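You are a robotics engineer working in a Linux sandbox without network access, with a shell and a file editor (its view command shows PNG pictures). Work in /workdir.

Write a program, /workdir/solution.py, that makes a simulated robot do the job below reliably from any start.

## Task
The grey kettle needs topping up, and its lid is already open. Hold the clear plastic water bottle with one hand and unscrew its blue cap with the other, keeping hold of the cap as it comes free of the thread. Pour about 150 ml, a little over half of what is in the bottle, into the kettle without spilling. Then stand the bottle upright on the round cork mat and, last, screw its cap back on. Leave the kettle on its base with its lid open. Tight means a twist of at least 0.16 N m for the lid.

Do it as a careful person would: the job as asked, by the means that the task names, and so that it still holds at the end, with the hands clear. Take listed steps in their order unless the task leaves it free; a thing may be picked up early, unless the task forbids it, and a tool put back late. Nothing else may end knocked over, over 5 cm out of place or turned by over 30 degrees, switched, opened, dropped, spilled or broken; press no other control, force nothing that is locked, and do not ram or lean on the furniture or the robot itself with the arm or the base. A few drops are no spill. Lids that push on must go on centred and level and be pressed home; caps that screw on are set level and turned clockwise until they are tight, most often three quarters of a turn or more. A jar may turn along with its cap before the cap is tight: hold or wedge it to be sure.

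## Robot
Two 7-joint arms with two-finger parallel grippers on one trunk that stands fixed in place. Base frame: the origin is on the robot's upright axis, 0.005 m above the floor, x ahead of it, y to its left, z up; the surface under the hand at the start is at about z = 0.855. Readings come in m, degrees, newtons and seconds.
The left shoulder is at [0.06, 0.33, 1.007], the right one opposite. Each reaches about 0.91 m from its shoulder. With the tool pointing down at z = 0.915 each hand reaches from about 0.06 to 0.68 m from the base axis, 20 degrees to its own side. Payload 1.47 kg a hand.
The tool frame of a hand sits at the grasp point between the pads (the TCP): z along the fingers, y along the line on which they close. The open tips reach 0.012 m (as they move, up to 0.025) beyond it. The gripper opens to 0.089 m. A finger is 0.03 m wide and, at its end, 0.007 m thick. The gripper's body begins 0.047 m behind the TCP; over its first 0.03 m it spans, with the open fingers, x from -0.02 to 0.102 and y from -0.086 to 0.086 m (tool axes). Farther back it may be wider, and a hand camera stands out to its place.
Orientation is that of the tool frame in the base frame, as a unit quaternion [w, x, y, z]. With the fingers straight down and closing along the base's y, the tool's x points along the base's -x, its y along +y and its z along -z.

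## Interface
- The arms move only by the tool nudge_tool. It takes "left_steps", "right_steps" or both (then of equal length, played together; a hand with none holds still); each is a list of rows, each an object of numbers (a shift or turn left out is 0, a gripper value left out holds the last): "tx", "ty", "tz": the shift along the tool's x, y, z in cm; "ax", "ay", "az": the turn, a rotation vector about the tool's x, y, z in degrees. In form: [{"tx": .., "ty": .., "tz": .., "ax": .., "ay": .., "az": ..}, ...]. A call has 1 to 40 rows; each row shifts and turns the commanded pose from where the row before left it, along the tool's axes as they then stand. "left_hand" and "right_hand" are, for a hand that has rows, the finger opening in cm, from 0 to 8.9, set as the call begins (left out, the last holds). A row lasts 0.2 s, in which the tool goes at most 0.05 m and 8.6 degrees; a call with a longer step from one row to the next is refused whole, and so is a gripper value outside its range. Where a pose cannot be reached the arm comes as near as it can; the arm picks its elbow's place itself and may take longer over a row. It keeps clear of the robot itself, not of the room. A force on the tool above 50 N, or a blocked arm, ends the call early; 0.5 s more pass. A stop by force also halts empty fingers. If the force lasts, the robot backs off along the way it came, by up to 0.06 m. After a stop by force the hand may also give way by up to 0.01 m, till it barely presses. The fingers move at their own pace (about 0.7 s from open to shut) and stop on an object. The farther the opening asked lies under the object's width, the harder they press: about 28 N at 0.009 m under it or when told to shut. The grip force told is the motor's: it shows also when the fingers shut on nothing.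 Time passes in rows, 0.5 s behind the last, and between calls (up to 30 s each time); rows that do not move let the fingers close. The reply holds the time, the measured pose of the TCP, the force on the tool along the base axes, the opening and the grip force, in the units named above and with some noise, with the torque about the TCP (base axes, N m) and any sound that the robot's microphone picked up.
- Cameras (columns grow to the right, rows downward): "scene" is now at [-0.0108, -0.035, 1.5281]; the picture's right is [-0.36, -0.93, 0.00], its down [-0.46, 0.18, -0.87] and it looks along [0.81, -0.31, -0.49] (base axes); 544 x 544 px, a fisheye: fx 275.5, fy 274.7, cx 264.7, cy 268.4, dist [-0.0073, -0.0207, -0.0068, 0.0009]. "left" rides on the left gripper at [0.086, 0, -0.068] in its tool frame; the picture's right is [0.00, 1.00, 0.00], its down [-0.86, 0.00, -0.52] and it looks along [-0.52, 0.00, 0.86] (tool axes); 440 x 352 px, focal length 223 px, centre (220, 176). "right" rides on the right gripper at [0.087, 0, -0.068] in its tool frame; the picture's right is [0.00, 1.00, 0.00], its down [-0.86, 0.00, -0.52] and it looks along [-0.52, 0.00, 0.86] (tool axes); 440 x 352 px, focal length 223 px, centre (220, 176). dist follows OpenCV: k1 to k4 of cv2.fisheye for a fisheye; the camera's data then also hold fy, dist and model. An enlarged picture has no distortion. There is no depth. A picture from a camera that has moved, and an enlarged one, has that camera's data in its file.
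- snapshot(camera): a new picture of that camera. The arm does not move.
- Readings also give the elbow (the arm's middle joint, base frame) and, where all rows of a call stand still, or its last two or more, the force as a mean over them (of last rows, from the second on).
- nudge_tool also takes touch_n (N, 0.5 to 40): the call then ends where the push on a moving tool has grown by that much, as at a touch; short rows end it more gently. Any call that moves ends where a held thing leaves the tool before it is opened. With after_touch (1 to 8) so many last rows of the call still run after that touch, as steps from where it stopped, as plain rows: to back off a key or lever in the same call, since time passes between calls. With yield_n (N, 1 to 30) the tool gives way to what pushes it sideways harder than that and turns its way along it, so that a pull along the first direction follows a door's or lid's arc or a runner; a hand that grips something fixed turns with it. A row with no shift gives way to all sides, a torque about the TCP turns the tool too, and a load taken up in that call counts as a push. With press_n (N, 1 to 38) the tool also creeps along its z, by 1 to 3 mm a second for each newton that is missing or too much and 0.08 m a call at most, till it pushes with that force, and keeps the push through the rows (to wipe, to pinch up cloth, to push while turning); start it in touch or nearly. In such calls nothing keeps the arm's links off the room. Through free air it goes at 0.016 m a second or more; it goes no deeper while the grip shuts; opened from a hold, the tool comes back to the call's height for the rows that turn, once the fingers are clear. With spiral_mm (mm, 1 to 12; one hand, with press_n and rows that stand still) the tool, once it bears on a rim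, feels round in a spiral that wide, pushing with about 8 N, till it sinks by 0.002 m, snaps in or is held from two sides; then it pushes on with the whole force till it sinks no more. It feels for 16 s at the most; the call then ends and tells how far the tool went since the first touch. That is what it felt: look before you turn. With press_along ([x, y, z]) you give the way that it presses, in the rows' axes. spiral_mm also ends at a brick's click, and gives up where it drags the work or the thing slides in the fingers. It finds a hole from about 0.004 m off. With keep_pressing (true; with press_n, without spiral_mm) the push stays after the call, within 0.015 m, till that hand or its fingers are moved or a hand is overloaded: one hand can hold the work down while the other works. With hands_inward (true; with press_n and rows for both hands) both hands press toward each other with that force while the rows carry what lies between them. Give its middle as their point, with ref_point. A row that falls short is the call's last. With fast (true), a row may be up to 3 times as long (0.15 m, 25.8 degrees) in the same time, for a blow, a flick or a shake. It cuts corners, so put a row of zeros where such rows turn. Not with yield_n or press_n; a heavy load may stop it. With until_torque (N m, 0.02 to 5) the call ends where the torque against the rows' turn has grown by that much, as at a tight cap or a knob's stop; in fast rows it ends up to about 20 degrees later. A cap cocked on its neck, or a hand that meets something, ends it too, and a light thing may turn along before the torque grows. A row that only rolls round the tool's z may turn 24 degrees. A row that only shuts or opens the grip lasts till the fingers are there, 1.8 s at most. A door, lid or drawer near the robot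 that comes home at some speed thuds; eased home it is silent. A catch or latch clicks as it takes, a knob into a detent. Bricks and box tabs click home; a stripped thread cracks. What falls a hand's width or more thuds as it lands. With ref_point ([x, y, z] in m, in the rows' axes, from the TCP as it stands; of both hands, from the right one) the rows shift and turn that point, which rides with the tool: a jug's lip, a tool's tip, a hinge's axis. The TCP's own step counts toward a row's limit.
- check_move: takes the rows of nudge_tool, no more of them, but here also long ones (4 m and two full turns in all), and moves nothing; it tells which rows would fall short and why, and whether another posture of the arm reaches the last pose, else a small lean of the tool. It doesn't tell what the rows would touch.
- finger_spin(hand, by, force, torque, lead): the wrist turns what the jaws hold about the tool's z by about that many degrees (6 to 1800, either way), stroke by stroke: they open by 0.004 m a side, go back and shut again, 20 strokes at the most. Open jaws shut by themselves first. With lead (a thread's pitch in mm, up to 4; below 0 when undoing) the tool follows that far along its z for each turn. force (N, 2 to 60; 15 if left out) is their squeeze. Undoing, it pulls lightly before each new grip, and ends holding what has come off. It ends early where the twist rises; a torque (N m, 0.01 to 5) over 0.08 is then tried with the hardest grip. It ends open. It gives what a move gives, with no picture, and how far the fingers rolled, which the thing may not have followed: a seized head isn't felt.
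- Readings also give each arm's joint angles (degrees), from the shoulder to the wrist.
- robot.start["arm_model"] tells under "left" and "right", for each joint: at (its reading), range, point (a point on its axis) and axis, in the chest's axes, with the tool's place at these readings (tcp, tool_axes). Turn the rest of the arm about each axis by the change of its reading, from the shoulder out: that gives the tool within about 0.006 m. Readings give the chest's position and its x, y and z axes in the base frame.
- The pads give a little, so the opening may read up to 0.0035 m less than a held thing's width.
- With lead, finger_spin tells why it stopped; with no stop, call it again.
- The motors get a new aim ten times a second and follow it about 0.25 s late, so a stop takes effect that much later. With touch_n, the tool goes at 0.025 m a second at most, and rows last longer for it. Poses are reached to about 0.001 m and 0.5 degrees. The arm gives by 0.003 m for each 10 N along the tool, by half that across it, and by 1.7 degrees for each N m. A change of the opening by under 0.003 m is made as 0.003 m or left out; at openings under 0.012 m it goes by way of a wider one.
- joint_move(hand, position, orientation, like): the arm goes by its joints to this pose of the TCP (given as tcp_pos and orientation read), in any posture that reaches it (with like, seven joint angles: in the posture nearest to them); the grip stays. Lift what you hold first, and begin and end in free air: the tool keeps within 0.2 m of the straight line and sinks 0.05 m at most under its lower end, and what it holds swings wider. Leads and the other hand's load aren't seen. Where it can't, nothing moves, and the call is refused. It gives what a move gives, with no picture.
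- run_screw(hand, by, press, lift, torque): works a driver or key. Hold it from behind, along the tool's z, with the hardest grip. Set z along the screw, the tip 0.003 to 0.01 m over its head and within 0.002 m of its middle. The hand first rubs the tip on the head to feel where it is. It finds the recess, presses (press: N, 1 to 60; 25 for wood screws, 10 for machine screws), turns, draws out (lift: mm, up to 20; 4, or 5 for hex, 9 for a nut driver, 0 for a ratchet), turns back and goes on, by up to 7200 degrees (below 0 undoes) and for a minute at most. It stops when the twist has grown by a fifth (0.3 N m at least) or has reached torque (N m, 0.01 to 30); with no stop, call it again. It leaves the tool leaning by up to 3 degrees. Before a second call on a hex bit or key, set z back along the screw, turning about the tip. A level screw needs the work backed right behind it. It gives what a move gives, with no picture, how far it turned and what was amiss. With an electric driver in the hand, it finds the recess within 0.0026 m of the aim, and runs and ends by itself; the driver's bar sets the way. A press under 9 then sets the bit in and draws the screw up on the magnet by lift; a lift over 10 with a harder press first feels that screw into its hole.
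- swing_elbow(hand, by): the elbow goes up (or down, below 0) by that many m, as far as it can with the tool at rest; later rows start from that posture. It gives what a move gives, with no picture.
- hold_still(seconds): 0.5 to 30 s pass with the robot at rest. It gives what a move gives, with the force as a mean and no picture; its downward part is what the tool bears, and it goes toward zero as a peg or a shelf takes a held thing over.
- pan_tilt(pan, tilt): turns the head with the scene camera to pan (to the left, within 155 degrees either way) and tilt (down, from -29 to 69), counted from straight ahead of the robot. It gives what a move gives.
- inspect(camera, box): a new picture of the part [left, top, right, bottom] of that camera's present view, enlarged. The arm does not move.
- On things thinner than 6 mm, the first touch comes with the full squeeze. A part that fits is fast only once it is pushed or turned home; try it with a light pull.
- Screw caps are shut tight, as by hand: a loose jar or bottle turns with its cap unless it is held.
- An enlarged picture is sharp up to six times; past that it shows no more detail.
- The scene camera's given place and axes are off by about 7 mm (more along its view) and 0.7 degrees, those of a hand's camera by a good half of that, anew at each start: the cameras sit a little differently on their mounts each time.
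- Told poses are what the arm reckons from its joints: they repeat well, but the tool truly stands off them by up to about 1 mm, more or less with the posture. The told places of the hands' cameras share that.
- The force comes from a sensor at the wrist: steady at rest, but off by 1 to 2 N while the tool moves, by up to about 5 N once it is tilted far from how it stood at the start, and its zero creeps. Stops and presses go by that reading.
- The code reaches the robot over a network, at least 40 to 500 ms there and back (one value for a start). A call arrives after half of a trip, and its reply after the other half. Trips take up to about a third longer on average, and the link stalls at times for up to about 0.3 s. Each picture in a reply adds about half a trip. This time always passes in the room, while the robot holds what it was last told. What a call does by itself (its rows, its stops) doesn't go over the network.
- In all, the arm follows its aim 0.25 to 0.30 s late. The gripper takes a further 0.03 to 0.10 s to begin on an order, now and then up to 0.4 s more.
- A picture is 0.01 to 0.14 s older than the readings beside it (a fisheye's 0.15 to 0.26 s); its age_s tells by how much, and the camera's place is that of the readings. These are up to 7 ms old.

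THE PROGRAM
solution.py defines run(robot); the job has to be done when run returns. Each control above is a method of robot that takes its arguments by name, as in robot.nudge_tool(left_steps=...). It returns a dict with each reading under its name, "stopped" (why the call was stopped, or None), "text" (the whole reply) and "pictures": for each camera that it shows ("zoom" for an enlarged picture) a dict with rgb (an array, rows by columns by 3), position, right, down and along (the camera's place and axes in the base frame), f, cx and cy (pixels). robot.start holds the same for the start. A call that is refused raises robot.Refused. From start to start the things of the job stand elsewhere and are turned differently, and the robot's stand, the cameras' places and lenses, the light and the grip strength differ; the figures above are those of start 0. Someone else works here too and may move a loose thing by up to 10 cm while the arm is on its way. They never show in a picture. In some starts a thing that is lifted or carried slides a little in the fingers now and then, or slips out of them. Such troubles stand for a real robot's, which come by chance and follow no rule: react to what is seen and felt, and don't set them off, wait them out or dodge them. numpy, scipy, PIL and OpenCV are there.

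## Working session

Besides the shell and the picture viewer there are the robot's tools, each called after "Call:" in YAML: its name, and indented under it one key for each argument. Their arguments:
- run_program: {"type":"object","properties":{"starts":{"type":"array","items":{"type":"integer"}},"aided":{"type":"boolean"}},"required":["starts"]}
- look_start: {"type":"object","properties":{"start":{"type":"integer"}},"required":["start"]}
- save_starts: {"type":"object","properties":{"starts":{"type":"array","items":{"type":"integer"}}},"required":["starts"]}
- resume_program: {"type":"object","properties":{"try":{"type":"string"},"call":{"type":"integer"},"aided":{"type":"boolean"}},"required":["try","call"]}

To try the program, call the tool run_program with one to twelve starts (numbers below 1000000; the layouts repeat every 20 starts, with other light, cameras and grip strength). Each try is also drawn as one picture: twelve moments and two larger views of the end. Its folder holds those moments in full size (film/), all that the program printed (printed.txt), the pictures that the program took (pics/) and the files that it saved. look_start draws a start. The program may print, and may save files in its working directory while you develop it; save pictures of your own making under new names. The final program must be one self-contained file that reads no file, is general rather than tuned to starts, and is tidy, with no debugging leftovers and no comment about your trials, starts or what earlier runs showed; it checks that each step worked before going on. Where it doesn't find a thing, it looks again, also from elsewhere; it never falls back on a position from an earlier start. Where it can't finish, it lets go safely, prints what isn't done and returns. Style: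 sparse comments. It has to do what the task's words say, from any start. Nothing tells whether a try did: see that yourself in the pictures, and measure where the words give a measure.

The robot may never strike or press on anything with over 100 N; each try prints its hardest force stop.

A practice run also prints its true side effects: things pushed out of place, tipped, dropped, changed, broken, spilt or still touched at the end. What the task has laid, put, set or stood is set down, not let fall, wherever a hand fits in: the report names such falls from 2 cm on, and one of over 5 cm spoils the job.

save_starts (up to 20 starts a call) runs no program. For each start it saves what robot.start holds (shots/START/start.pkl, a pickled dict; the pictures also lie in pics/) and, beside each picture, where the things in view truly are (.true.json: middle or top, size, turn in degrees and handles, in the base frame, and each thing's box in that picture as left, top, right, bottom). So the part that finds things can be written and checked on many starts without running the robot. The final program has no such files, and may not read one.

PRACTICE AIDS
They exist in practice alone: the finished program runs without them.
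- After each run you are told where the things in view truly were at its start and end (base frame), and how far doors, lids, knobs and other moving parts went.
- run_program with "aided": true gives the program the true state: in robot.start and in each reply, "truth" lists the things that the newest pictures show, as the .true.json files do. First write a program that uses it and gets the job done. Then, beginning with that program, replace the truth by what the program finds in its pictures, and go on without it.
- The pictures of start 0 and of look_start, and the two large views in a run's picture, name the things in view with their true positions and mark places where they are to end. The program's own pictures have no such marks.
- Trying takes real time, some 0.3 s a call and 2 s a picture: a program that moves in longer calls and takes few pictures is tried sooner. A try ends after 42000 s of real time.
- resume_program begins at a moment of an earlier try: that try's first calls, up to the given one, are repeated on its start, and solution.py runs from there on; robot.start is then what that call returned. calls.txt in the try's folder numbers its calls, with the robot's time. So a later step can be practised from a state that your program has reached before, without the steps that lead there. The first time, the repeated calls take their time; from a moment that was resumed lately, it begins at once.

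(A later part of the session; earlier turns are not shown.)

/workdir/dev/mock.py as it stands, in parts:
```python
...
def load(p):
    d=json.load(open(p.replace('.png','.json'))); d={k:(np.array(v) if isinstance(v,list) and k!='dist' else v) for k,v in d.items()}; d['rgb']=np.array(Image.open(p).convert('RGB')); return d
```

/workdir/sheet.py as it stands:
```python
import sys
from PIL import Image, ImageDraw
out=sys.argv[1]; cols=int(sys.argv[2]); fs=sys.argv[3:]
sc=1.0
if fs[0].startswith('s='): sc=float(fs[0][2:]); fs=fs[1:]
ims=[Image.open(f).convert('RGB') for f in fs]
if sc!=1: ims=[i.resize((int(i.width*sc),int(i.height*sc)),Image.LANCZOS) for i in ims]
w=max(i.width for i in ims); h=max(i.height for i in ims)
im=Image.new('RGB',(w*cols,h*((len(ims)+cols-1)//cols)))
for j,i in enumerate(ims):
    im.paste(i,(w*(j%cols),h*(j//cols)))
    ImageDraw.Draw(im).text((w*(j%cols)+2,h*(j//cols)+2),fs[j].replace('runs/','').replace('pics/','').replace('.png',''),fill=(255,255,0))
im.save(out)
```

```bash
cd /workdir && python3 - <<'E'
import json,glob
for s in [29,69,89,109,129,149,169,189,209]:
    seen={}
    for c in ['scene','left','right']:
        d=json.load(open(f'shots/{s}/pics/000_{c}.true.json'))
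        L=d if isinstance(d,list) else d.get('things',d)
        for t in L:
            seen[t['name']]=t
    print(s)
    for k,t in seen.items():
        if 'bottle' in k or 'cork' in k or k=='kettle':
            print('   ',{a:b for a,b in t.items() if a!='box'})
E
python3 sheet.py /tmp/l9.png 3 $(for s in 29 69 89 109 129 149 169 189 209; do echo shots/$s/pics/000_left.png; done)
```

```text
29
    {'name': 'large water bottle', 'centre': [0.515, 0.038, 0.889], 'size': [0.07, 0.07, 0.25], 'yaw': -126.0, 'tilt': 90, 'foot_top_z': [0.846, 0.933]}
    {'name': 'kettle', 'centre': [0.627, -0.161, 0.97], 'size': [0.219, 0.156, 0.196], 'yaw': -85.0, 'tilt': 0, 'foot_top_z': [0.872, 1.067], 'handles': [[0.636, -0.254, 0.985]]}
    {'name': 'cork trivet', 'centre': [0.516, 0.181, 0.862], 'size': [0.136, 0.136, 0.012], 'yaw': 105.0, 'tilt': 0, 'foot_top_z': [0.856, 0.868]}
69
    {'name': 'large water bottle', 'centre': [0.855, 0.071, 0.885], 'size': [0.07, 0.07, 0.25], 'yaw': 176.0, 'tilt': 90, 'foot_top_z': [0.836, 0.935]}
    {'name': 'kettle', 'centre': [0.627, -0.161, 0.964], 'size': [0.219, 0.156, 0.196], 'yaw': -85.0, 'tilt': 0, 'foot_top_z': [0.866, 1.062], 'handles': [[0.636, -0.254, 0.979]]}
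    {'name': 'cork trivet', 'centre': [0.516, 0.181, 0.856], 'size': [0.136, 0.136, 0.012], 'yaw': 105.0, 'tilt': 0, 'foot_top_z': [0.85, 0.862]}
89
    {'name': 'large water bottle', 'centre': [0.4, 0.275, 0.903], 'size': [0.07, 0.07, 0.25], 'yaw': 9.0, 'tilt': 90, 'foot_top_z': [0.854, 0.952]}
    {'name': 'kettle', 'centre': [0.627, -0.16, 0.982], 'size': [0.219, 0.156, 0.196], 'yaw': -85.0, 'tilt': 0, 'foot_top_z': [0.884, 1.08], 'handles': [[0.636, -0.254, 0.997]]}
    {'name': 'cork trivet', 'centre': [0.515, 0.181, 0.874], 'size': [0.136, 0.136, 0.012], 'yaw': 105.0, 'tilt': 0, 'foot_top_z': [0.868, 0.88]}
109
    {'name': 'large water bottle', 'centre': [0.479, 0.039, 0.896], 'size': [0.07, 0.07, 0.25], 'yaw': 50.0, 'tilt': 90, 'foot_top_z': [0.855, 0.937]}
    {'name': 'kettle', 'centre': [0.627, -0.16, 0.975], 'size': [0.219, 0.156, 0.196], 'yaw': -85.0, 'tilt': 0, 'foot_top_z': [0.877, 1.073], 'handles': [[0.636, -0.254, 0.99]]}
    {'name': 'cork trivet', 'centre': [0.518, 0.183, 0.867], 'size': [0.136, 0.136, 0.012], 'yaw': 106.0, 'tilt': 0, 'foot_top_z': [0.861, 0.873]}
129
    {'name': 'large water bottle', 'centre': [0.628, 0.33, 0.898], 'size': [0.07, 0.07, 0.25], 'yaw': -5.0, 'tilt': 90, 'foot_top_z': [0.849, 0.946]}
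    {'name': 'kettle', 'centre': [0.627, -0.161, 0.977], 'size': [0.219, 0.156, 0.196], 'yaw': -85.0, 'tilt': 0, 'foot_top_z': [0.879, 1.075], 'handles': [[0.636, -0.254, 0.992]]}
    {'name': 'cork trivet', 'centre': [0.516, 0.181, 0.869], 'size': [0.136, 0.136, 0.012], 'yaw': 105.0, 'tilt': 0, 'foot_top_z': [0.863, 0.875]}
149
    {'name': 'large water bottle', 'centre': [0.455, 0.004, 0.888], 'size': [0.07, 0.07, 0.25], 'yaw': 73.0, 'tilt': 90, 'foot_top_z': [0.845, 0.93]}
    {'name': 'kettle', 'centre': [0.627, -0.16, 0.967], 'size': [0.219, 0.156, 0.196], 'yaw': -85.0, 'tilt': 0, 'foot_top_z': [0.869, 1.065], 'handles': [[0.636, -0.254, 0.982]]}
    {'name': 'cork trivet', 'centre': [0.515, 0.181, 0.859], 'size': [0.136, 0.136, 0.012], 'yaw': 105.0, 'tilt': 0, 'foot_top_z': [0.853, 0.865]}
169
    {'name': 'large water bottle', 'centre': [0.613, 0.007, 0.89], 'size': [0.07, 0.07, 0.25], 'yaw': -62.0, 'tilt': 90, 'foot_top_z': [0.84, 0.941]}
    {'name': 'kettle', 'centre': [0.627, -0.16, 0.97], 'size': [0.219, 0.156, 0.196], 'yaw': -85.0, 'tilt': 0, 'foot_top_z': [0.872, 1.068], 'handles': [[0.636, -0.254, 0.985]]}
    {'name': 'cork trivet', 'centre': [0.517, 0.184, 0.862], 'size': [0.136, 0.136, 0.012], 'yaw': 104.0, 'tilt': 0, 'foot_top_z': [0.856, 0.868]}
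189
    {'name': 'large water bottle', 'centre': [0.543, 0.393, 0.902], 'size': [0.07, 0.07, 0.25], 'yaw': -120.0, 'tilt': 90, 'foot_top_z': [0.857, 0.947]}
    {'name': 'kettle', 'centre': [0.627, -0.16, 0.981], 'size': [0.219, 0.156, 0.196], 'yaw': -85.0, 'tilt': 0, 'foot_top_z': [0.883, 1.079], 'handles': [[0.636, -0.254, 0.996]]}
    {'name': 'cork trivet', 'centre': [0.518, 0.181, 0.873], 'size': [0.136, 0.136, 0.012], 'yaw': 104.0, 'tilt': 0, 'foot_top_z': [0.867, 0.879]}
209
    {'name': 'large water bottle', 'centre': [0.443, 0.011, 0.887], 'size': [0.07, 0.07, 0.25], 'yaw': 68.0, 'tilt': 90, 'foot_top_z': [0.845, 0.929]}
    {'name': 'kettle', 'centre': [0.627, -0.161, 0.966], 'size': [0.219, 0.156, 0.196], 'yaw': -85.0, 'tilt': 0, 'foot_top_z': [0.868, 1.064], 'handles': [[0.636, -0.254, 0.981]]}
    {'name': 'cork trivet', 'centre': [0.516, 0.181, 0.858], 'size': [0.136, 0.136, 0.012], 'yaw': 105.0, 'tilt': 0, 'foot_top_z': [0.852, 0.864]}
```

View /tmp/l9.png

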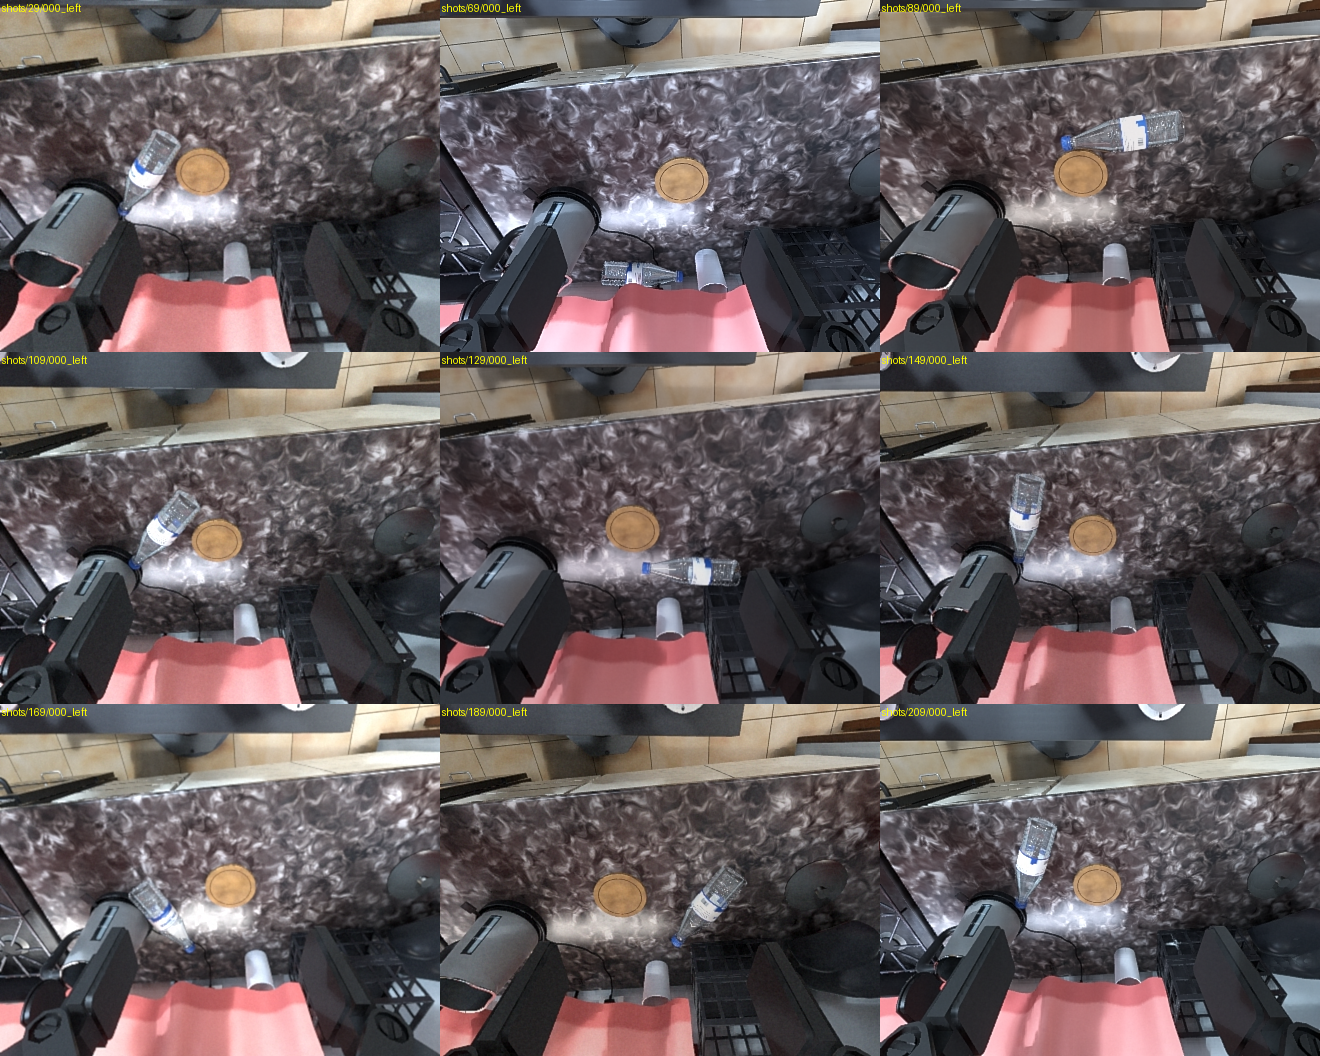

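```bash
cd /workdir && cp solution.py /workdir/solution_run030.py && cp -r src src_run030 && cat src/a_vision.py
```

```text
"""Uncap the water bottle, pour 150 ml into the kettle, stand it on the mat and recap it.

The right hand holds the bottle from the side; the left hand works the cap from above.
Lengths are in metres and angles in degrees, in the base frame.
"""
from collections import namedtuple
from itertools import takewhile

import cv2
import numpy as np
from scipy.spatial.transform import Rotation

EX, EY, UP = np.eye(3)

COUNTER_GUESS = 0.86
LEFT_LIMIT = 0.67           # of the free part of the counter
BOTTLE_RADIUS = 0.035
CAP_TOP = 0.2535            # over the bottle's foot; "top" is this point, cap on or off
CAP_WIDTH, CAP_HEIGHT = 0.032, 0.013
CAP_PROFILE = [(0.0135, 0.0), (0.0151, -0.0008), (0.0158, -0.0026), (0.0158, -0.013)]
RING_PROFILE = [(0.0154, -0.0148), (0.0154, -0.0178)]
DRUM_PROFILE = [(0.015, -0.0065), (0.016, -0.0055), (0.016, 0.0055), (0.015, 0.0065)]
MAT_RADIUS, MAT_HEIGHT = 0.068, 0.012
KETTLE_RIM_RADIUS, KETTLE_HEIGHT = 0.058, 0.211
BEAKER_RADIUS, BEAKER_HEIGHT = 0.04, 0.12

WIDE_OPEN, CAP_FREE, CAP_PINCH = 0.089, 0.05, 0.02
FINGER_WIDTH = 0.03
FINGER_REACH = 0.025        # of the shut tips beyond the TCP
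HAND_BALLS = np.array([[0, 0.04, 0], [0, -0.04, 0], [0, 0.062, -0.05], [0, -0.062, -0.05], [0.08, 0, -0.07]])
GRIP_HEIGHT = 0.10          # of the right TCP over the bottle's foot
CAP_DEPTH = 0.012           # of the cap's top beyond the left TCP
THREAD_PITCH = 0.0035
CARRY_HEIGHT = 0.038        # of the bottle's foot over the counter

DOSE_ML = 150.0
BRINK_TILT, LIKELY_ONSET, LAST_TILT = 82.0, 87.6, 104.0
ML_PER_DEGREE = 25.0        # that a further tilt lifts above the lip
WEIR = 0.029                # v ml above the lip run off at WEIR * v ** 1.5 ml a second
TILT_LEAD = 0.12            # seconds by which a new tilt takes effect before its move ends


class Failed(Exception):
    """A step could not be done."""


class Slipped(Failed):
    """What a hand held has fallen, or needs a new grip."""


# ---------------------------------------------------------------- geometry

def turn(axis, degrees):
    return Rotation.from_rotvec(np.radians(degrees) * axis).as_matrix()


def unit(v):
    return v / np.linalg.norm(v)


def heading(degrees):
    a = np.radians(degrees)
    return np.stack([np.cos(a), np.sin(a), np.zeros_like(a)], -1)


def bearing(v):
    return np.degrees(np.arctan2(v[..., 1], v[..., 0]))


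def wrapped(degrees):
    return (degrees + 180) % 360 - 180


def flat_distance(a, b):
    return np.linalg.norm(a[..., :2] - b[..., :2], axis=-1)


def at_height(p, z):
    return np.array([p[0], p[1], z])


def gap_to(posts, points):
    """How far points lie from the nearest of some upright cylinders, given as (top, radius)."""
    outs = [np.array([flat_distance(points, top) - radius, points[:, 2] - top[2]]) for top, radius in posts]
    return np.min([np.hypot(*np.maximum(out, 0)) + np.minimum(out.max(0), 0) for out in outs], 0)


def lathe(profile, axis=UP):
    """Points on a body of revolution, given as (radius, height) pairs."""
    circle = heading(np.arange(0.0, 360.0, 5.0))
    points = np.vstack([r * circle + h * UP for r, h in profile])
    return Rotation.align_vectors([axis], [UP])[0].apply(points)


def camera_axes(pic):
    return np.array([pic["right"], pic["down"], pic["along"]])


def project(pic, points):
    x, y, z = np.moveaxis((points - pic["position"]) @ camera_axes(pic).T, -1, 0)
    if pic.get("model") == "fisheye":
        r = np.hypot(x, y) + 1e-12
        t = np.arctan2(r, z)
        scale = t * np.polyval([*pic["dist"][::-1], 1.0], t * t) / r
    else:
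        scale = 1.0 / np.maximum(z, 1e-3)
    return np.stack([pic["cx"] + pic["f"] * x * scale,
                     pic["cy"] + pic.get("fy", pic["f"]) * y * scale], -1)


def on_plane(pic, pixel, point, normal=UP):
    """Where the ray through a pixel meets a plane."""
    v = (np.asarray(pixel, float) - [pic["cx"], pic["cy"]]) / [pic["f"], pic.get("fy", pic["f"])]
    if pic.get("model") == "fisheye":
        v = cv2.fisheye.undistortPoints(v.reshape(1, 1, 2), np.eye(3), np.array(pic["dist"])).ravel()
    ray = np.append(v, 1.0) @ camera_axes(pic)
    return pic["position"] + ray * ((point - pic["position"]) @ normal) / (ray @ normal)


def pixels_per_metre(pic, point):
    return float(pic["f"] / np.linalg.norm(point - pic["position"]))


def on_counter(p):
    return 0.18 < p[0] < 0.85 and -0.5 < p[1] < LEFT_LIMIT - 0.05


# ------------------------------------------------------------------ vision

OUTWARD = heading(np.arange(0.0, 360.0, 7.5))[:, :2]


def channels(pic):
    return cv2.split(softened(pic["rgb"], 0.7))


def blue_mask(pic, ignored=None):
    """The blue pixels, except those on an ignored convex shape."""
    r, g, b = channels(pic)
    mask = ((b - g > 0.2 * b + 5) & (b - r > 0.05 * b + 5)).astype(np.uint8)
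    if ignored is not None:
        cv2.fillConvexPoly(mask, cv2.convexHull(project(pic, ignored).astype(np.int32)), 0)
    return mask


def cork_mask(pic):
    r, g, b = channels(pic)
    return (r - b > 0.27 * r + 6) & (g - b > 0.33 * (r - b)) & (g - b < 0.95 * (r - b)) & (r > 45)


def blobs(mask, least, bridge=1):
    """Pixel lists of a mask's patches, largest first; gaps under `bridge` pixels are spanned."""
    joined = cv2.dilate(mask.astype(np.uint8), np.ones((bridge, bridge), np.uint8))
    labels = cv2.connectedComponents(joined)[1] * mask
    counts = np.bincount(labels.ravel())
    order = [k for k in np.argsort(-counts) if k and counts[k] >= least]
    return [np.argwhere(labels == k)[:, ::-1] for k in order[:25]]


def softened(image, blur):
    return cv2.GaussianBlur(image.astype(np.float32), (0, 0), blur)


def pick(image, pixels):
    u, v = np.moveaxis(pixels - 0.5, -1, 0).astype(np.float32)
    return cv2.remap(image, u, v, cv2.INTER_LINEAR, borderMode=cv2.BORDER_REPLICATE)


def sample(image, pic, points):
    return pick(image, project(pic, points))


def best_place(score, near, span, z):
    """Coarse-to-fine search of a level plane; returns the best place and its score."""
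    for step in (span / 55, span / 400):
        ticks = np.arange(-span, span, step)
        grid = np.stack(np.meshgrid(near[0] + ticks, near[1] + ticks, [z]), -1).reshape(-1, 1, 3)
        scores = np.where(grid[:, 0, 0] > 0.22, score(grid), -9.0)
        near, span = grid[scores.argmax(), 0], 1.5 * step
    return near, scores.max()


def match_outline(pic, mask, shape, centre, normals):
    """Shift and scale a convex shape's outline onto the mask's edge; returns its place and score."""
    swell = round(0.0005 * pixels_per_metre(pic, centre))
    mask = cv2.distanceTransform(1 - mask, cv2.DIST_L2, 5) <= swell
    for span, growth, blur in ((0.012, 0.16, 0.0008), (0.0016, 0.06, 0.0004), (0.0004, 0.015, 0.0003)):
        scale = pic["f"] / ((centre - pic["position"]) @ pic["along"])
        middle, pixels = project(pic, centre), project(pic, centre + shape)
        outline = pixels[(pixels @ normals.T).argmax(0)] - middle
        ticks = np.linspace(-span, span, 25) * scale
        grid = np.stack(np.meshgrid(ticks, ticks, 1 + np.linspace(-growth, growth, 9)), -1).reshape(-1, 1, 3)
        edge = middle + grid[..., :2] + grid[..., 2:] * outline + swell * normals
        image, across = softened(mask, blur * scale), 1.5 * blur * scale * normals
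        scores = (pick(image, edge - across) - pick(image, edge + across)).mean(1)
        *shift, size = grid[scores.argmax(), 0]
        centre = pic["position"] + (on_plane(pic, middle + shift, centre, pic["along"]) - pic["position"]) / size
    return centre, scores.max()


def fit_patch(pic, mask, shape, guess, least, normals):
    """The best match of a shape to the mask's patches of at least that many square millimetres."""
    mm = 0.001 * pixels_per_metre(pic, guess)
    found = [match_outline(pic, mask, shape, on_plane(pic, patch.mean(0), guess, pic["along"]), normals)
             for patch in blobs(mask, least * mm * mm, int(mm) + 1)[:8]]
    return max(found, key=lambda f: f[1], default=(None, 0.0))


def fit_top(pic, guess, capped, plane=UP, axis=UP, hidden=None):
    """The bottle's top in a close view, by its cap or by the blue ring that stays on its neck.

    It is taken to lie on the plane through the guess with the normal `plane`; without
    one, its size tells the range. `hidden` is a convex shape in front of it.
    """
    shape = lathe(CAP_PROFILE + RING_PROFILE if capped else RING_PROFILE, axis)
    middle, mask, normals = shape.mean(0), blue_mask(pic, hidden), OUTWARD
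    if hidden is not None or not capped:
        near_side = project(pic, guess + 0.01 * np.cross(axis, np.cross(axis, pic["along"]))) - project(pic, guess)
        normals = normals[normals @ unit(near_side) > -0.1]
    centre, score = fit_patch(pic, mask, shape - middle, guess + middle, 300 if capped else 25, normals)
    note('fit_top', None if centre is None else centre - middle, score)  #DEV
    if score < 0.48:
        return None
    return (centre if plane is None else on_plane(pic, project(pic, centre), guess + middle, plane)) - middle


def fit_cap(pic, guess):
    """Where the loose cap lies on the ground of the guess, and its axis.

    The axis points up if the closed end does, down if the hollow shows and is level for a cap on its side.
    """
    mm = 0.001 * pixels_per_metre(pic, guess)

    def fit(patch, axis):
        extent = ((patch + 0.5) @ OUTWARD.T).max(0)
        middle = 0.5 * (CAP_HEIGHT if axis[2] else CAP_WIDTH) * UP
        centre = on_plane(pic, 2 * extent @ OUTWARD / len(OUTWARD), guess + middle)
        excess = (extent - (project(pic, centre + lathe(DRUM_PROFILE, axis)) @ OUTWARD.T).max(0)) / mm
        return np.hypot(excess.std(), 0.3 * excess.mean()), centre - middle, axis

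    hulls = [cv2.convexHull(patch)[:, 0] for patch in blobs(blue_mask(pic), 250 * mm * mm)[:8]]
    fits = [fit(hull, axis) for hull in hulls for axis in (UP, *heading(np.arange(0.0, 180.0, 5.0)))]
    misfit, place, axis = min(fits, key=lambda f: f[0], default=(np.inf, None, None))
    note('fit_cap', place, misfit, axis)  #DEV
    if misfit > 1.5:
        return None, None
    rim, within = (sample(np.log(channels(pic)[2] + 10), pic, place + lathe([(r, CAP_HEIGHT)])[None])
                   for r in (0.0145, 0.012))
    note('rim', np.median(rim - within))  #DEV
    return place, -axis if np.median(rim - within) > 0.08 else axis


def wears_cap(pic, top):
    """Whether a solid blue patch, not just the thin ring, lies at the bottle's top."""
    depth = cv2.distanceTransform(blue_mask(pic), cv2.DIST_L2, 5) / pixels_per_metre(pic, top)
    note('wears_cap', sample(depth, pic, top + lathe([(0.004, -0.005), (0.011, -0.005)])[None]).max())  #DEV
    return sample(depth, pic, top + lathe([(0.004, -0.005), (0.011, -0.005)])[None]).max() > 0.006


def find_blue(pic, z, over_label, ignored=None):
    """Places at height z of blue patches as wide as the cap, the likeliest first."""
    mask = blue_mask(pic, ignored)
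    blue, found = np.argwhere(mask)[:, ::-1], []
    for patch in blobs(mask, 4):
        place = at_height(on_plane(pic, patch.mean(0), (z - 0.01 if over_label else z + 0.01) * UP), z)
        width = CAP_WIDTH * pixels_per_metre(pic, place)
        label = np.linalg.norm(blue - project(pic, place - 0.15 * UP), axis=1) < 1.5 * width
        wrong_width = abs(np.log((np.ptp(patch, axis=0).max() + 1) / width))
        if on_counter(place):
            found.append((wrong_width + (over_label and label.sum() < 8), place))
    return [place for _, place in sorted(found, key=lambda f: f[0])]


def find_mat(pic, z):
    """The middle of the mat's upper face, which lies at height z."""
    cork = softened(cork_mask(pic), 1.5)
    circle = heading(np.arange(0.0, 360.0, 10.0))

    def score(grid):
        inner, edge, outer = (sample(cork, pic, grid + (MAT_RADIUS + d) * circle - 0.003 * UP).mean(1)
                              for d in (-0.025, -0.007, 0.007))
        return np.minimum(inner, edge) - outer

    place, value = best_place(score, (0.5, 0.15), 0.45, z)
    note("find_mat", place, value)  #DEV
    return place if value > 0.3 else None


def shade_and_tint(pic, blur):
    rgb = softened(pic["rgb"], blur)
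    return np.log(rgb.mean(2) + 10), np.ptp(rgb, axis=2) / (rgb.max(2) + 10)


def find_kettle(pic, z, near=None):
    """The middle of the kettle's rim: a dark opening on a plain grey body with a black foot.

    Near a known place the opening is enough, as the arm may hide the rest.
    """
    shade, tint = shade_and_tint(pic, max(0.6, pic["f"] / 900))
    circle = heading(np.arange(0.0, 360.0, 12.0))

    def wall(image, grid, radius, drop):
        front = heading(bearing(pic["position"] - grid) + np.arange(-66.0, 67.0, 12.0))
        return sample(image, pic, grid + radius * front - drop * UP)

    def opening(grid):
        rings = np.array([sample(shade, pic, grid + (KETTLE_RIM_RADIUS + d) * circle)
                          for d in np.arange(-0.009, 0.005, 0.0026)])
        hole = np.median(sample(shade, pic, grid + 0.035 * circle[::3]), axis=1, keepdims=True)
        edges = np.tanh(2 * (rings[3:] - rings[:-3]))
        return ((edges.mean(2) + np.percentile(edges, 25, axis=2)).max(0)
                + np.tanh(2 * (wall(shade, grid, 0.061, 0.03) - hole)).mean(1))

    def whole(grid):
        foot = np.tanh(2 * (wall(shade, grid, 0.072, 0.165) - wall(shade, grid, 0.078, 0.195))).mean(1)
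        mottle = np.abs(np.diff(wall(shade, grid, 0.061, 0.03))).mean(1)
        return opening(grid) + foot - 3 * mottle - 2 * np.median(wall(tint, grid, 0.061, 0.03), axis=1)

    place, value = best_place(whole, (0.55, -0.1), 0.36, z) if near is None else best_place(opening, near, 0.14, z)
    note("find_kettle", place, value)  #DEV
    needed = 1.85 if near is None else 1.6 if flat_distance(place, near) < 0.04 else 2.2
    return place if value > needed else None


def find_beaker(pic, z):
    """The top of the white beaker: a plain bright cylinder with darker surroundings."""
    shade, tint = shade_and_tint(pic, 0.6)
    drops = np.linspace(0.02, 0.1, 6)[:, None] * UP

    def score(grid):
        toward = bearing(pic["position"] - grid)
        walls = [grid + 0.036 * heading(toward + a) - drops for a in (-45, 0, 45)]
        wall = [sample(shade, pic, w) for w in walls]
        beside = [sample(shade, pic, grid + 0.055 * heading(toward + a) - drops) for a in (-80, 80)]
        below = sample(shade, pic, grid + 0.052 * heading(toward + np.linspace(-50, 50, 6)) - BEAKER_HEIGHT * UP)
        edges = [np.tanh(2 * (w - o)).mean(1) for w, o in zip(wall, (beside[0], below, beside[1]))]
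        return (np.min(edges, 0) + np.mean(edges, 0) - 3 * np.mean([w.std(1) for w in wall], 0)
                - 2 * sample(tint, pic, walls[1]).mean(1))

    place, value = best_place(score, (0.6, 0.15), 0.36, z)
    note("find_beaker", place, value)  #DEV
    return place if value > 0.7 else None
```

```bash
cd /workdir && cat src/b_arms.py
```

```text
# ------------------------------------------------------------------- poses

Pose = namedtuple("Pose", "p R")


def level(yaw, roll=0.0):
    """Tool axes with the fingers along `yaw` and, unless rolled, the camera on top."""
    z = heading(yaw)
    return np.column_stack([UP, np.cross(z, UP), z]) @ turn(UP, roll)


def overhead(yaw, lean=0.0):
    """Tool axes with the fingers down and the camera toward `yaw`; the fingers lean that way."""
    x = heading(yaw)
    return np.column_stack([x, np.cross(x, UP), -UP]) @ turn(EY, lean)


def pinching(place, yaw, lean):
    """The pose that pinches a low thing on the ground; leaning far, it uses the pads' lower corners."""
    R = overhead(yaw, lean)
    corner = R @ [-0.5 * FINGER_WIDTH, 0, FINGER_REACH]
    return Pose(at_height(place - (corner if lean > 30 else CAP_DEPTH * R[:, 2]), place[2] - corner[2]), R)


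def shifted(pose, up=0.0, back=0.0):
    return Pose(pose.p + up * UP - back * pose.R[:, 2], pose.R)


def above(pose, other):
    """The pose moved a little toward another one and raised to its height."""
    return Pose(at_height(pose.p + 0.12 * (other.p - pose.p), max(pose.p[2], other.p[2])), pose.R)


def route(*stops, step=0.035, swing=8.0):
    """Evenly spaced poses along straight lines through the stops, without the first."""
    poses = []
    for a, b in zip(stops, stops[1:]):
        spin = Rotation.from_matrix(a.R.T @ b.R).as_rotvec()
        count = np.ceil(max(np.linalg.norm(b.p - a.p) / step, np.degrees(np.linalg.norm(spin)) / swing, 1))
        poses += [Pose(a.p + s * (b.p - a.p), a.R @ Rotation.from_rotvec(s * spin).as_matrix())
                  for s in np.arange(1, count + 1) / count]
    return poses


# -------------------------------------------------------------------- arms

class Link:
    """Passes calls to the robot and keeps its newest readings."""

    def __init__(self, robot):
        self.robot = robot
        self.readings = dict(robot.start)

    def call(self, control, **arguments):
        try:
            reply = getattr(self.robot, control)(**arguments)
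        except self.robot.Refused as refusal:
            raise Failed(f"the robot refused: {refusal}") from refusal
        self.readings.update(reply)
        return reply

    @property
    def time(self):
        return self.readings["time_s"]


class Arm:
    """One arm: its readings, its moves and a model that predicts its posture."""

    def __init__(self, link, name):
        self.link, self.name = link, name
        model = link.readings["arm_model"][name]
        chest = np.array(link.readings["chest position"])
        self.home, self.limits = np.array(model["at"]), np.array(model["range"]).T
        self.points = np.vstack([model["point"], model["tcp"]]) + chest
        self.axes = np.array(model["axis"]) / np.linalg.norm(model["axis"], axis=1, keepdims=True)
        self.home_axes = Rotation.from_matrix(np.transpose(model["tool_axes"])).as_matrix()
        self.shoulder = self.points[0]
        self.aim = self.first_pose = self.pose
        self.first_picture = link.readings["pictures"][name]

    def read(self, what):
        return np.array(self.link.readings[f"{self.name}_{what}"], float)

    @property
    def pose(self):
        return Pose(self.read("tcp_pos"), Rotation.from_quat(np.roll(self.read("orientation"), -1)).as_matrix())

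    def camera(self):
        """The hand camera's data for the present pose."""
        pic, R = self.first_picture, self.pose.R @ self.first_pose.R.T
        return {**pic, **{axis: R @ pic[axis] for axis in ("right", "down", "along")},
                "position": self.pose.p + R @ (pic["position"] - self.first_pose.p)}

    def placed(self, points):
        """Points given in the tool's frame, in the base frame."""
        return self.pose.p + points @ self.pose.R.T

    def chain(self, angles):
        """The joints' points followed by the TCP, the joints' axes and the tool's axes."""
        turns = Rotation.from_rotvec(self.axes * np.radians(angles - self.home)[:, None]).as_matrix()
        R, points, axes = np.eye(3), [self.shoulder], []
        for joint, axis, link in zip(turns, self.axes, np.diff(self.points, axis=0)):
            R = R @ joint
            axes.append(R @ axis)
            points.append(points[-1] + R @ link)
        return np.array(points), np.array(axes), R @ self.home_axes

    def solve(self, pose, angles, rounds=12):
        """The joint angles for a pose that lie nearest to the given ones, and the miss."""
        for _ in range(rounds):
            points, axes, R = self.chain(angles)
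            miss = np.r_[pose.p - points[-1], 0.3 * Rotation.from_matrix(pose.R @ R.T).as_rotvec()]
            if np.linalg.norm(miss) < 1e-4:
                break
            J = np.hstack([np.cross(axes, points[-1] - points[:-1]), 0.3 * axes]).T
            step = np.degrees(J.T @ np.linalg.solve(J @ J.T + 1e-4 * np.eye(6), miss))
            angles = angles + step / max(1.0, np.abs(step).max() / 15)
        return angles, np.linalg.norm(miss)

    def margins(self, poses, clearance):
        """Yields how easily the arm takes each pose in turn: below 0 it can't, 1 is ample."""
        angles = self.read("joint angles")
        for pose in poses:
            before = angles
            angles, miss = self.solve(pose, angles)
            points = self.chain(angles)[0]
            centres = np.vstack([np.linspace(points[3], points[5], 6), np.linspace(points[6], pose.p, 4)[:2],
                                 points[6] - 0.097 * pose.R[:, 2], pose.p + HAND_BALLS @ pose.R.T])
            radii = np.r_[np.full(9, 0.05), np.full(len(HAND_BALLS), 0.025)]
            yield min((np.min([angles - self.limits[0], self.limits[1] - angles]) - 4) / 16,
                      (clearance(centres) - radii).min() / 0.04,
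                      (35 - np.abs(angles - before).max()) / 15, 1.1 - miss / 0.001, 1.0)

    def best(self, options, clearance):
        """Of (poses, cost, label) options, the label of the safest."""
        winner, record = None, -0.3
        for poses, cost, label in sorted(options, key=lambda option: option[1]):
            margins = list(takewhile(lambda m: m - cost > record, self.margins(poses, clearance)))
            if len(margins) == len(poses):
                winner, record = label, min(margins) - cost
        if winner is None:
            raise Failed(f"the {self.name} arm has no safe way")
        self.record = record  #DEV
        return winner

    def follow(self, poses, opening=None, **options):
        """Move through the poses; returns why the move stopped early, or None."""
        if opening is not None:
            options[f"{self.name}_hand"] = 100 * opening
        rows = []
        for a, b in zip([self.aim, *poses], poses):
            values = np.r_[100 * (b.p - a.p) @ a.R, Rotation.from_matrix(a.R.T @ b.R).as_rotvec(degrees=True)]
            rows.append(dict(zip(("tx", "ty", "tz", "ax", "ay", "az"), values.round(6).tolist())))
        for first in range(0, len(rows), 40):
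            options[f"{self.name}_steps"] = rows[first:first + 40]
            stopped = self.link.call("nudge_tool", **options)["stopped"]
            if stopped:
                self.aim = self.pose
                return stopped
        self.aim = poses[-1]
        return None

    def travel(self, poses, opening=None):
        """Move through free air and make sure that the hand arrived."""
        stopped = self.follow(poses, opening)
        if stopped and "left the tool" in stopped:
            raise Slipped(f"the {self.name} hand lost what it held")
        if stopped or np.linalg.norm(self.pose.p - poses[-1].p) > 0.012:
            raise Failed(f"the {self.name} hand did not arrive: {stopped or 'out of reach'}")

    def move(self, *stops, opening=None, **pace):
        self.travel(route(self.aim, *stops, **pace), opening)

    def rise_to(self, z):
        if self.aim.p[2] < z:
            self.move(Pose(at_height(self.aim.p, z), self.aim.R), step=0.025)

    def feel(self, up, force, step=0.002):
        """Move straight up or down till something resists; tells whether anything did."""
        start = self.aim
        stopped = self.follow(route(start, shifted(start, up), step=step), touch_n=force)
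        self.aim = shifted(start, self.aim.p[2] - start.p[2])
        return bool(stopped)

    def trim(self):
        """Take out what the hand stands off its aim."""
        goal, self.aim = self.aim, Pose(self.pose.p, self.aim.R)
        if np.linalg.norm(goal.p - self.aim.p) > 0.0008:
            self.follow([goal])
        self.aim = goal

    def swing_to(self, pose, posture):
        """Go to a pose by the joints, ending in about the given posture."""
        angles = self.solve(pose, np.array(posture, float), rounds=80)[0]
        self.link.call("joint_move", hand=self.name, position=pose.p.tolist(), like=angles.tolist(),
                       orientation=np.roll(Rotation.from_matrix(pose.R).as_quat(), 1).tolist())
        self.aim = pose
        if np.linalg.norm(self.pose.p - pose.p) > 0.012:
            self.aim = self.pose
            raise Failed(f"the {self.name} hand did not get out of the way")

    def grip(self, opening):
        self.follow([self.aim], opening)

    def holds(self, width):
        return -0.006 < self.read("opening") - width < 0.003 and self.read("finger_force") > 8
```

```bash
cd /workdir && sed -n 1,330p src/c_job.py
```

```text
# ------------------------------------------------------------------- water

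class Outflow:
    """What has left the tilted bottle, reckoned for each tilt at which it may have begun to run.

    That onset depends on the fill; the losses of weight seen at rest tell how likely each one is.
    """

    def __init__(self):
        self.time, self.tilt = 0.0, BRINK_TILT
        self.onsets = np.arange(BRINK_TILT, LAST_TILT, 0.05)
        self.poured = np.zeros_like(self.onsets)
        self.odds = np.ones_like(self.onsets)
        self.judge((self.onsets - LIKELY_ONSET) / 0.55)

    def judge(self, errors):
        self.odds *= (1 + errors ** 2 / 4) ** -2.5
        self.odds /= self.odds.sum()

    def heads(self):
        return ML_PER_DEGREE * (self.tilt - self.onsets) - self.poured

    @property
    def above_lip(self):
        return self.odds @ self.heads()

    @property
    def missing(self):
        return DOSE_ML - self.odds @ self.poured

    def within(self, seconds):
        heads = np.maximum(self.heads(), 0.0)
        return heads - heads / (1 + 0.5 * WEIR * seconds * np.sqrt(heads)) ** 2

    def run_till(self, time, weighed_loss=None):
        losses = self.within(time - self.time)
        if weighed_loss is not None:
            self.judge((losses - weighed_loss) / np.sqrt(3.5 * (time - self.time)))
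        self.poured, self.time = self.poured + losses, time


# --------------------------------------------------------------------- job

LEFT_REST = Pose(np.array([0.36, 0.43, 1.29]), overhead(18))
RIGHT_REST = Pose(np.array([0.33, -0.44, 1.29]), overhead(120))
LEFT_POSTURE, RIGHT_POSTURE = [-10, -20, 0, 85, 0, 115, 0], [-20, -20, 0, 85, 0, 115, -140]
HEAD_VIEWS = [(0, 45), (25, 50), (-25, 50), (0, 30)]
TOP_IN_HAND = (CAP_TOP - GRIP_HEIGHT) * EX
SHUT_FINGERS = lathe([(0.009, -0.03), (0.009, 0.01)])
HELD_CAP = lathe([(0.018, CAP_DEPTH - 0.003), (0.02, CAP_DEPTH + CAP_HEIGHT + 0.003)])
AROUND_HELD_CAP = lathe([(0.028, 0.0), (0.028, 0.035)])
AROUND_BOTTLE = lathe([(0.026, 0.0), (0.045, -0.11), (0.045, -0.19)])
SEATED_RISE = 0.006         # a cap higher than this over its tight seat rests on the lip
TURNING_LEAN = 55.0         # from which the left hand can give a loose cap a quarter turn


class Job:
    def __init__(self, robot):
        self.link = Link(robot)
        self.left, self.right = Arm(self.link, "left"), Arm(self.link, "right")
        self.counter = COUNTER_GUESS
        self.head_view, self.head_camera, self.head_error = None, None, np.zeros(3)
        self.top = self.kettle = self.mat = self.beaker = None
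        self.top_in_hand, self.slid = TOP_IN_HAND, False
        self.capped, self.lean = True, 0.0
        self.cap_mark, self.cap_overhang = None, 0.0

    # Looking

    def look(self, view=HEAD_VIEWS[0]):
        if view != self.head_view:
            self.link.call("pan_tilt", pan=view[0], tilt=view[1])
            self.head_view = view
        self.head_camera = self.link.call("snapshot", camera="scene")["pictures"]["scene"]
        return self.head

    @property
    def head(self):
        """The head's last picture, with its place corrected."""
        return {**self.head_camera, "position": self.head_camera["position"] + self.head_error}

    def close_up(self, point, radius, arm=None):
        """An enlarged picture around a point, from the arm's camera or else from the head."""
        camera = arm.camera() if arm else self.head
        size = np.array(camera["rgb"].shape[1::-1])
        half = np.clip(radius * pixels_per_metre(camera, point) / size[1], 1 / 12, 0.45) * size
        middle = np.clip(project(camera, point), half, size - half)
        box = np.r_[middle - half, middle + half].astype(int).tolist()
        pic = self.link.call("inspect", camera=arm.name if arm else "scene", box=box)["pictures"]["zoom"]
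        return pic if arm else {**pic, "position": pic["position"] + self.head_error}

    def views(self):
        for view in HEAD_VIEWS:
            yield self.look(view), None
        for twist in (140.0, -140.0):
            self.left.travel(self.cap_route(twist=twist, swing=20.0))
            yield self.link.call("snapshot", camera="left")["pictures"]["left"], self.left

    def search(self, name, guesses, confirm=None):
        """Try the guesses of one view after another till a closer look confirms one."""
        for pic, arm in self.views():
            for guess in guesses(pic)[:4]:
                place = confirm(guess, arm) if confirm and guess is not None else guess
                if place is not None:
                    return place
        raise Failed(f"the {name} was not found")

    def glance_at_top(self, guess, arm=None):
        return fit_top(self.close_up(guess, 0.08, arm), guess, self.capped)

    def find_bottle(self):
        last = [] if self.top is None else [self.top]
        z = self.top[2] if last else self.counter + CAP_TOP
        return self.search("bottle", lambda pic: last + find_blue(pic, z, True), self.glance_at_top)

    def glance_at_kettle(self, guess, arm=None):
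        return find_kettle(self.close_up(guess, 0.2, arm), self.counter + KETTLE_HEIGHT, guess)

    def find_kettle(self):
        z = self.counter + KETTLE_HEIGHT
        return self.search("kettle", lambda pic: [find_kettle(pic, z)], self.glance_at_kettle)

    def find_mat(self):
        return self.search("mat", lambda pic: [find_mat(pic, self.counter + MAT_HEIGHT)])

    def survey(self):
        self.left.swing_to(LEFT_REST, LEFT_POSTURE)
        self.right.swing_to(RIGHT_REST, RIGHT_POSTURE)
        self.kettle, self.mat = self.find_kettle(), self.find_mat()
        self.beaker = find_beaker(self.head, self.counter + BEAKER_HEIGHT)

    def sight(self, arm, ways, guess, radius, fit):
        """Locate a thing with the hand turned in several ways, which cancels its camera's offset."""
        places, rows = [], []
        for poses in ways:
            arm.travel(poses)
            place = fit(self.close_up(guess - 0.01 * UP, radius, arm))
            if place is None or (places and np.linalg.norm(place - places[0]) > 0.025):
                return None
            places.append(place)
            rows.append(np.hstack([np.eye(3), arm.pose.R]))
        small_offset = np.hstack([np.zeros((3, 3)), 0.05 * np.eye(3)])
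        found = np.linalg.lstsq(np.vstack([*rows, small_offset]), np.r_[np.ravel(places), 0, 0, 0], rcond=None)[0]
        note("sight", arm.name, found[:3], "bias", found[3:], "res", np.abs(np.vstack(rows) @ found - np.ravel(places)).max())  #DEV
        return found[:3]

    # Keeping clear

    def posts(self):
        """The things in the way as upright cylinders (top, radius); the kettle's spout is on its left."""
        rim = self.kettle
        posts = [(rim, 0.068), (rim - 0.12 * UP, 0.08), (rim + 0.055 * EY, 0.025), (rim - 0.1 * EY, 0.04),
                 (rim - 0.053 * EY + 0.115 * UP, 0.05), (rim + [-0.09, -0.06, -0.15], 0.03)]
        return posts if self.beaker is None else posts + [(self.beaker, BEAKER_RADIUS)]

    def clearance(self, points):
        return np.minimum(points[:, 2] - self.counter, gap_to(self.posts(), points))

    def room_beside_bottle(self, points):
        bottle = [(self.top, 0.03), (self.top - 0.06 * UP, BOTTLE_RADIUS + 0.012)]
        return np.minimum(LEFT_LIMIT - points[:, 1], gap_to(self.posts() + bottle, points))

    def free_spots(self):
        spots = np.array([[x, y, self.counter] for x in (0.4, 0.5) for y in np.arange(-0.07, 0.44, 0.1)])
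        return spots[gap_to(self.posts() + [(self.mat, MAT_RADIUS)], spots) > 0.08]

    def ground(self, place):
        return self.counter + MAT_HEIGHT * (flat_distance(place, self.mat) < MAT_RADIUS)

    def on_mat_edge(self, place, radius):
        return -radius < flat_distance(place, self.mat) - MAT_RADIUS < radius + 0.012

    def park_left(self):
        self.left.rise_to(self.top[2] + 0.05)
        self.left.travel(self.cap_route(LEFT_REST.p, 0.0))

    def withdraw_right(self):
        right = self.right
        right.grip(WIDE_OPEN)
        rise = max(0.0, self.counter + CAP_TOP + 0.08 - right.aim.p[2])
        right.move(shifted(right.aim, 0.0, 0.02), shifted(right.aim, rise, 0.05), step=0.025)

    def park_right(self):
        self.withdraw_right()
        self.right.move(above(self.right.aim, RIGHT_REST), RIGHT_REST)
        self.right.swing_to(RIGHT_REST, RIGHT_POSTURE)

    # Taking the bottle

    def grip_yaws(self, place):
        """Directions from which the right hand might hold a bottle there, with their costs."""
        outward = bearing(place - self.right.shoulder)
        return [(outward + a, abs(a - 24) / 200) for a in range(0, 73, 6)]

    def take_bottle(self):
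        for _ in range(5):
            if self.reach_bottle() and self.grip_bottle():
                return
            self.withdraw_right()
        raise Failed("the bottle could not be gripped")

    def grip_bottle(self):
        self.right.grip(2 * BOTTLE_RADIUS - 0.014)
        self.top_in_hand, self.slid = TOP_IN_HAND, False
        return self.right.holds(2 * BOTTLE_RADIUS)

    def reach_bottle(self):
        """Bring the open right hand round the bottle; false if it is not where it was seen."""
        right, seen = self.right, self.find_bottle()

        def approach(top, yaw):
            grip = Pose(top - (CAP_TOP - GRIP_HEIGHT) * UP, level(yaw))
            return [shifted(grip, 0.11, 0.04), shifted(grip, 0.0, 0.02), grip]

        def option(yaw, cost, first, last):
            views = [Pose(seen + R @ [0.085, 0, -0.05], R)
                     for R in (level(yaw + first), level(yaw + (first + last) / 2, 30), level(yaw + last))]
            ways = [route(right.aim, above(views[0], right.aim), views[0]), route(*views[:2]), route(*views[1:])]
            return sum(ways, []) + route(views[2], *approach(seen, yaw)), cost, (yaw, ways)

        sweeps = [(0.0, 24, -4), (0.0, 12, -16), (0.0, 0, -28), (0.7, -4, 0)]
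        yaw, ways = right.best([option(yaw, cost + extra, *sweep) for yaw, cost in self.grip_yaws(seen)
                                for extra, *sweep in sweeps], self.clearance)
        note("plan grip", yaw, right.record)  #DEV
        top = self.sight(right, ways, seen, 0.08 if self.capped else 0.055,
                         lambda pic: fit_top(pic, seen, self.capped, None if self.capped else UP))
        if top is None:
            return False
        top = top if self.capped else at_height(top, self.ground(top) + CAP_TOP)
        beside, low, grip = approach(top, yaw)
        for stops in ([beside], [low, grip]):
            right.move(*stops, step=0.025)
            again = self.glance_at_top(seen)
            if again is None or flat_distance(again, seen) > 0.004:
                return False
        self.top, self.counter = top, self.counter + top[2] - CAP_TOP - self.ground(top)
        self.head_error += top - on_plane(self.head, project(self.head, seen), top)
        return True

    # Carrying it

    def check_hold(self):
        """Look where the bottle's top is in the right hand's frame, and note whether it has slid."""
        pose, cap = self.right.pose, self.left.placed(AROUND_HELD_CAP)
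        for radius, lean in ((0.07, 0), (0.1, -22), (0.1, 22), (0.16, 0)):
            guess = self.right.placed(turn(EY, lean) @ self.top_in_hand)
            axis = unit(guess - pose.p)
            top = fit_top(self.close_up(guess - 0.02 * axis, radius), guess, False, pose.R[:, 1], axis, cap)
            if top is not None:
                seen = (top - pose.p) @ pose.R
                self.slid = np.linalg.norm(seen - TOP_IN_HAND) > 0.013
                self.top_in_hand = seen if self.slid else TOP_IN_HAND
                note("hold", seen - TOP_IN_HAND, "SLID" if self.slid else "")  #DEV
                return seen
        raise Failed("the bottle's neck is not where the hand should hold it")

    def holding(self, place, yaw):
        """The right hand's pose that carries the bottle over a place."""
        z = self.counter + CARRY_HEIGHT + CAP_TOP - np.linalg.norm(self.top_in_hand)
        return Pose(at_height(place, z), level(yaw))

    def carry_route(self, goal):
        """Poses that take the upright bottle up and to a goal, round whatever stands between."""
        start = self.right.aim
        raised = Pose(at_height(start.p, goal.p[2]), start.R)
        poses = route(raised, goal, step=0.02, swing=6.0)
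        for top, radius in self.posts():
            room = min(radius + 0.095, flat_distance(goal.p, top), flat_distance(start.p, top))
            poses = [Pose(p + max(0.0, room - flat_distance(p, top)) * heading(bearing(p - top)), R) for p, R in poses]
        return route(start, raised, *poses, step=0.03)

    def carry(self, has_moved, plan):
        """Take the bottle leg by leg to a goal, which is looked at anew before and after each leg."""
        there = False
        for _ in range(20):
            if not has_moved(there) and there:
                return
            there = self.carry_on(plan())
        raise Failed("the bottle did not get to its place")

    def carry_on(self, goal):
        """Take the bottle one leg toward a goal, with a fresh grip if it slides; true once it is there."""
        right = self.right
        rise = goal.p[2] - right.aim.p[2]
        poses = self.carry_route(goal)
        leg = route(right.aim, shifted(right.aim, rise), step=0.01) if rise > 0.008 else poses[:max(10, len(poses) - 8)]
        stopped = right.follow(leg)
        if not right.holds(2 * BOTTLE_RADIUS):
            self.top = at_height(right.pose.p, self.ground(right.pose.p) + CAP_TOP)
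            self.with_cap(self.park_left)
            self.withdraw_right()
            self.take_bottle()
            return False
        self.check_hold()
        if stopped or (self.slid and not self.on_mat_edge(right.pose.p, 0.033)):
            self.set_down()
            return False
        return rise <= 0.008 and len(leg) == len(poses)

    def set_down(self):
        """Lower the bottle till it stands, right it if it leans, and take a fresh grip."""
        right = self.right
        ground = self.ground(right.pose.p)
        gap = right.pose.p[2] + np.linalg.norm(self.top_in_hand) - CAP_TOP - ground
        if not right.feel(-max(gap, 0.0) - 0.025, 2.5, step=0.003):
            raise Failed("the bottle did not come to stand")
        for _ in range(5):
            askew = unit(self.check_hold())[2]
            if abs(askew) < 0.12:
                break
            over_foot = shifted(right.aim, back=(right.aim.p[2] - ground) * askew)
            right.follow(route(right.aim, over_foot, step=0.003), press_n=9.0, press_along=[-1, 0, 0])
            right.aim = Pose(right.pose.p, right.aim.R)
        right.grip(WIDE_OPEN)
        high, _, ahead = self.check_hold()
        note("set down", right.pose.p[2] - ground, ground + CAP_TOP - right.pose.p[2] - high)  #DEV
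        self.head_error += np.clip(ground + CAP_TOP - right.pose.p[2] - high, -0.005, 0.005) * UP
        right.move(shifted(right.aim, ground + GRIP_HEIGHT - right.aim.p[2], -ahead * self.slid), step=0.015)
        right.trim()
        if not self.grip_bottle():
            raise Failed("the bottle got away")
        self.top = right.placed(TOP_IN_HAND)

    def mat_moved(self, _):
        before, self.mat = self.mat, self.find_mat()
        return flat_distance(before, self.mat) > 0.012

    def plan_standing(self, places):
```

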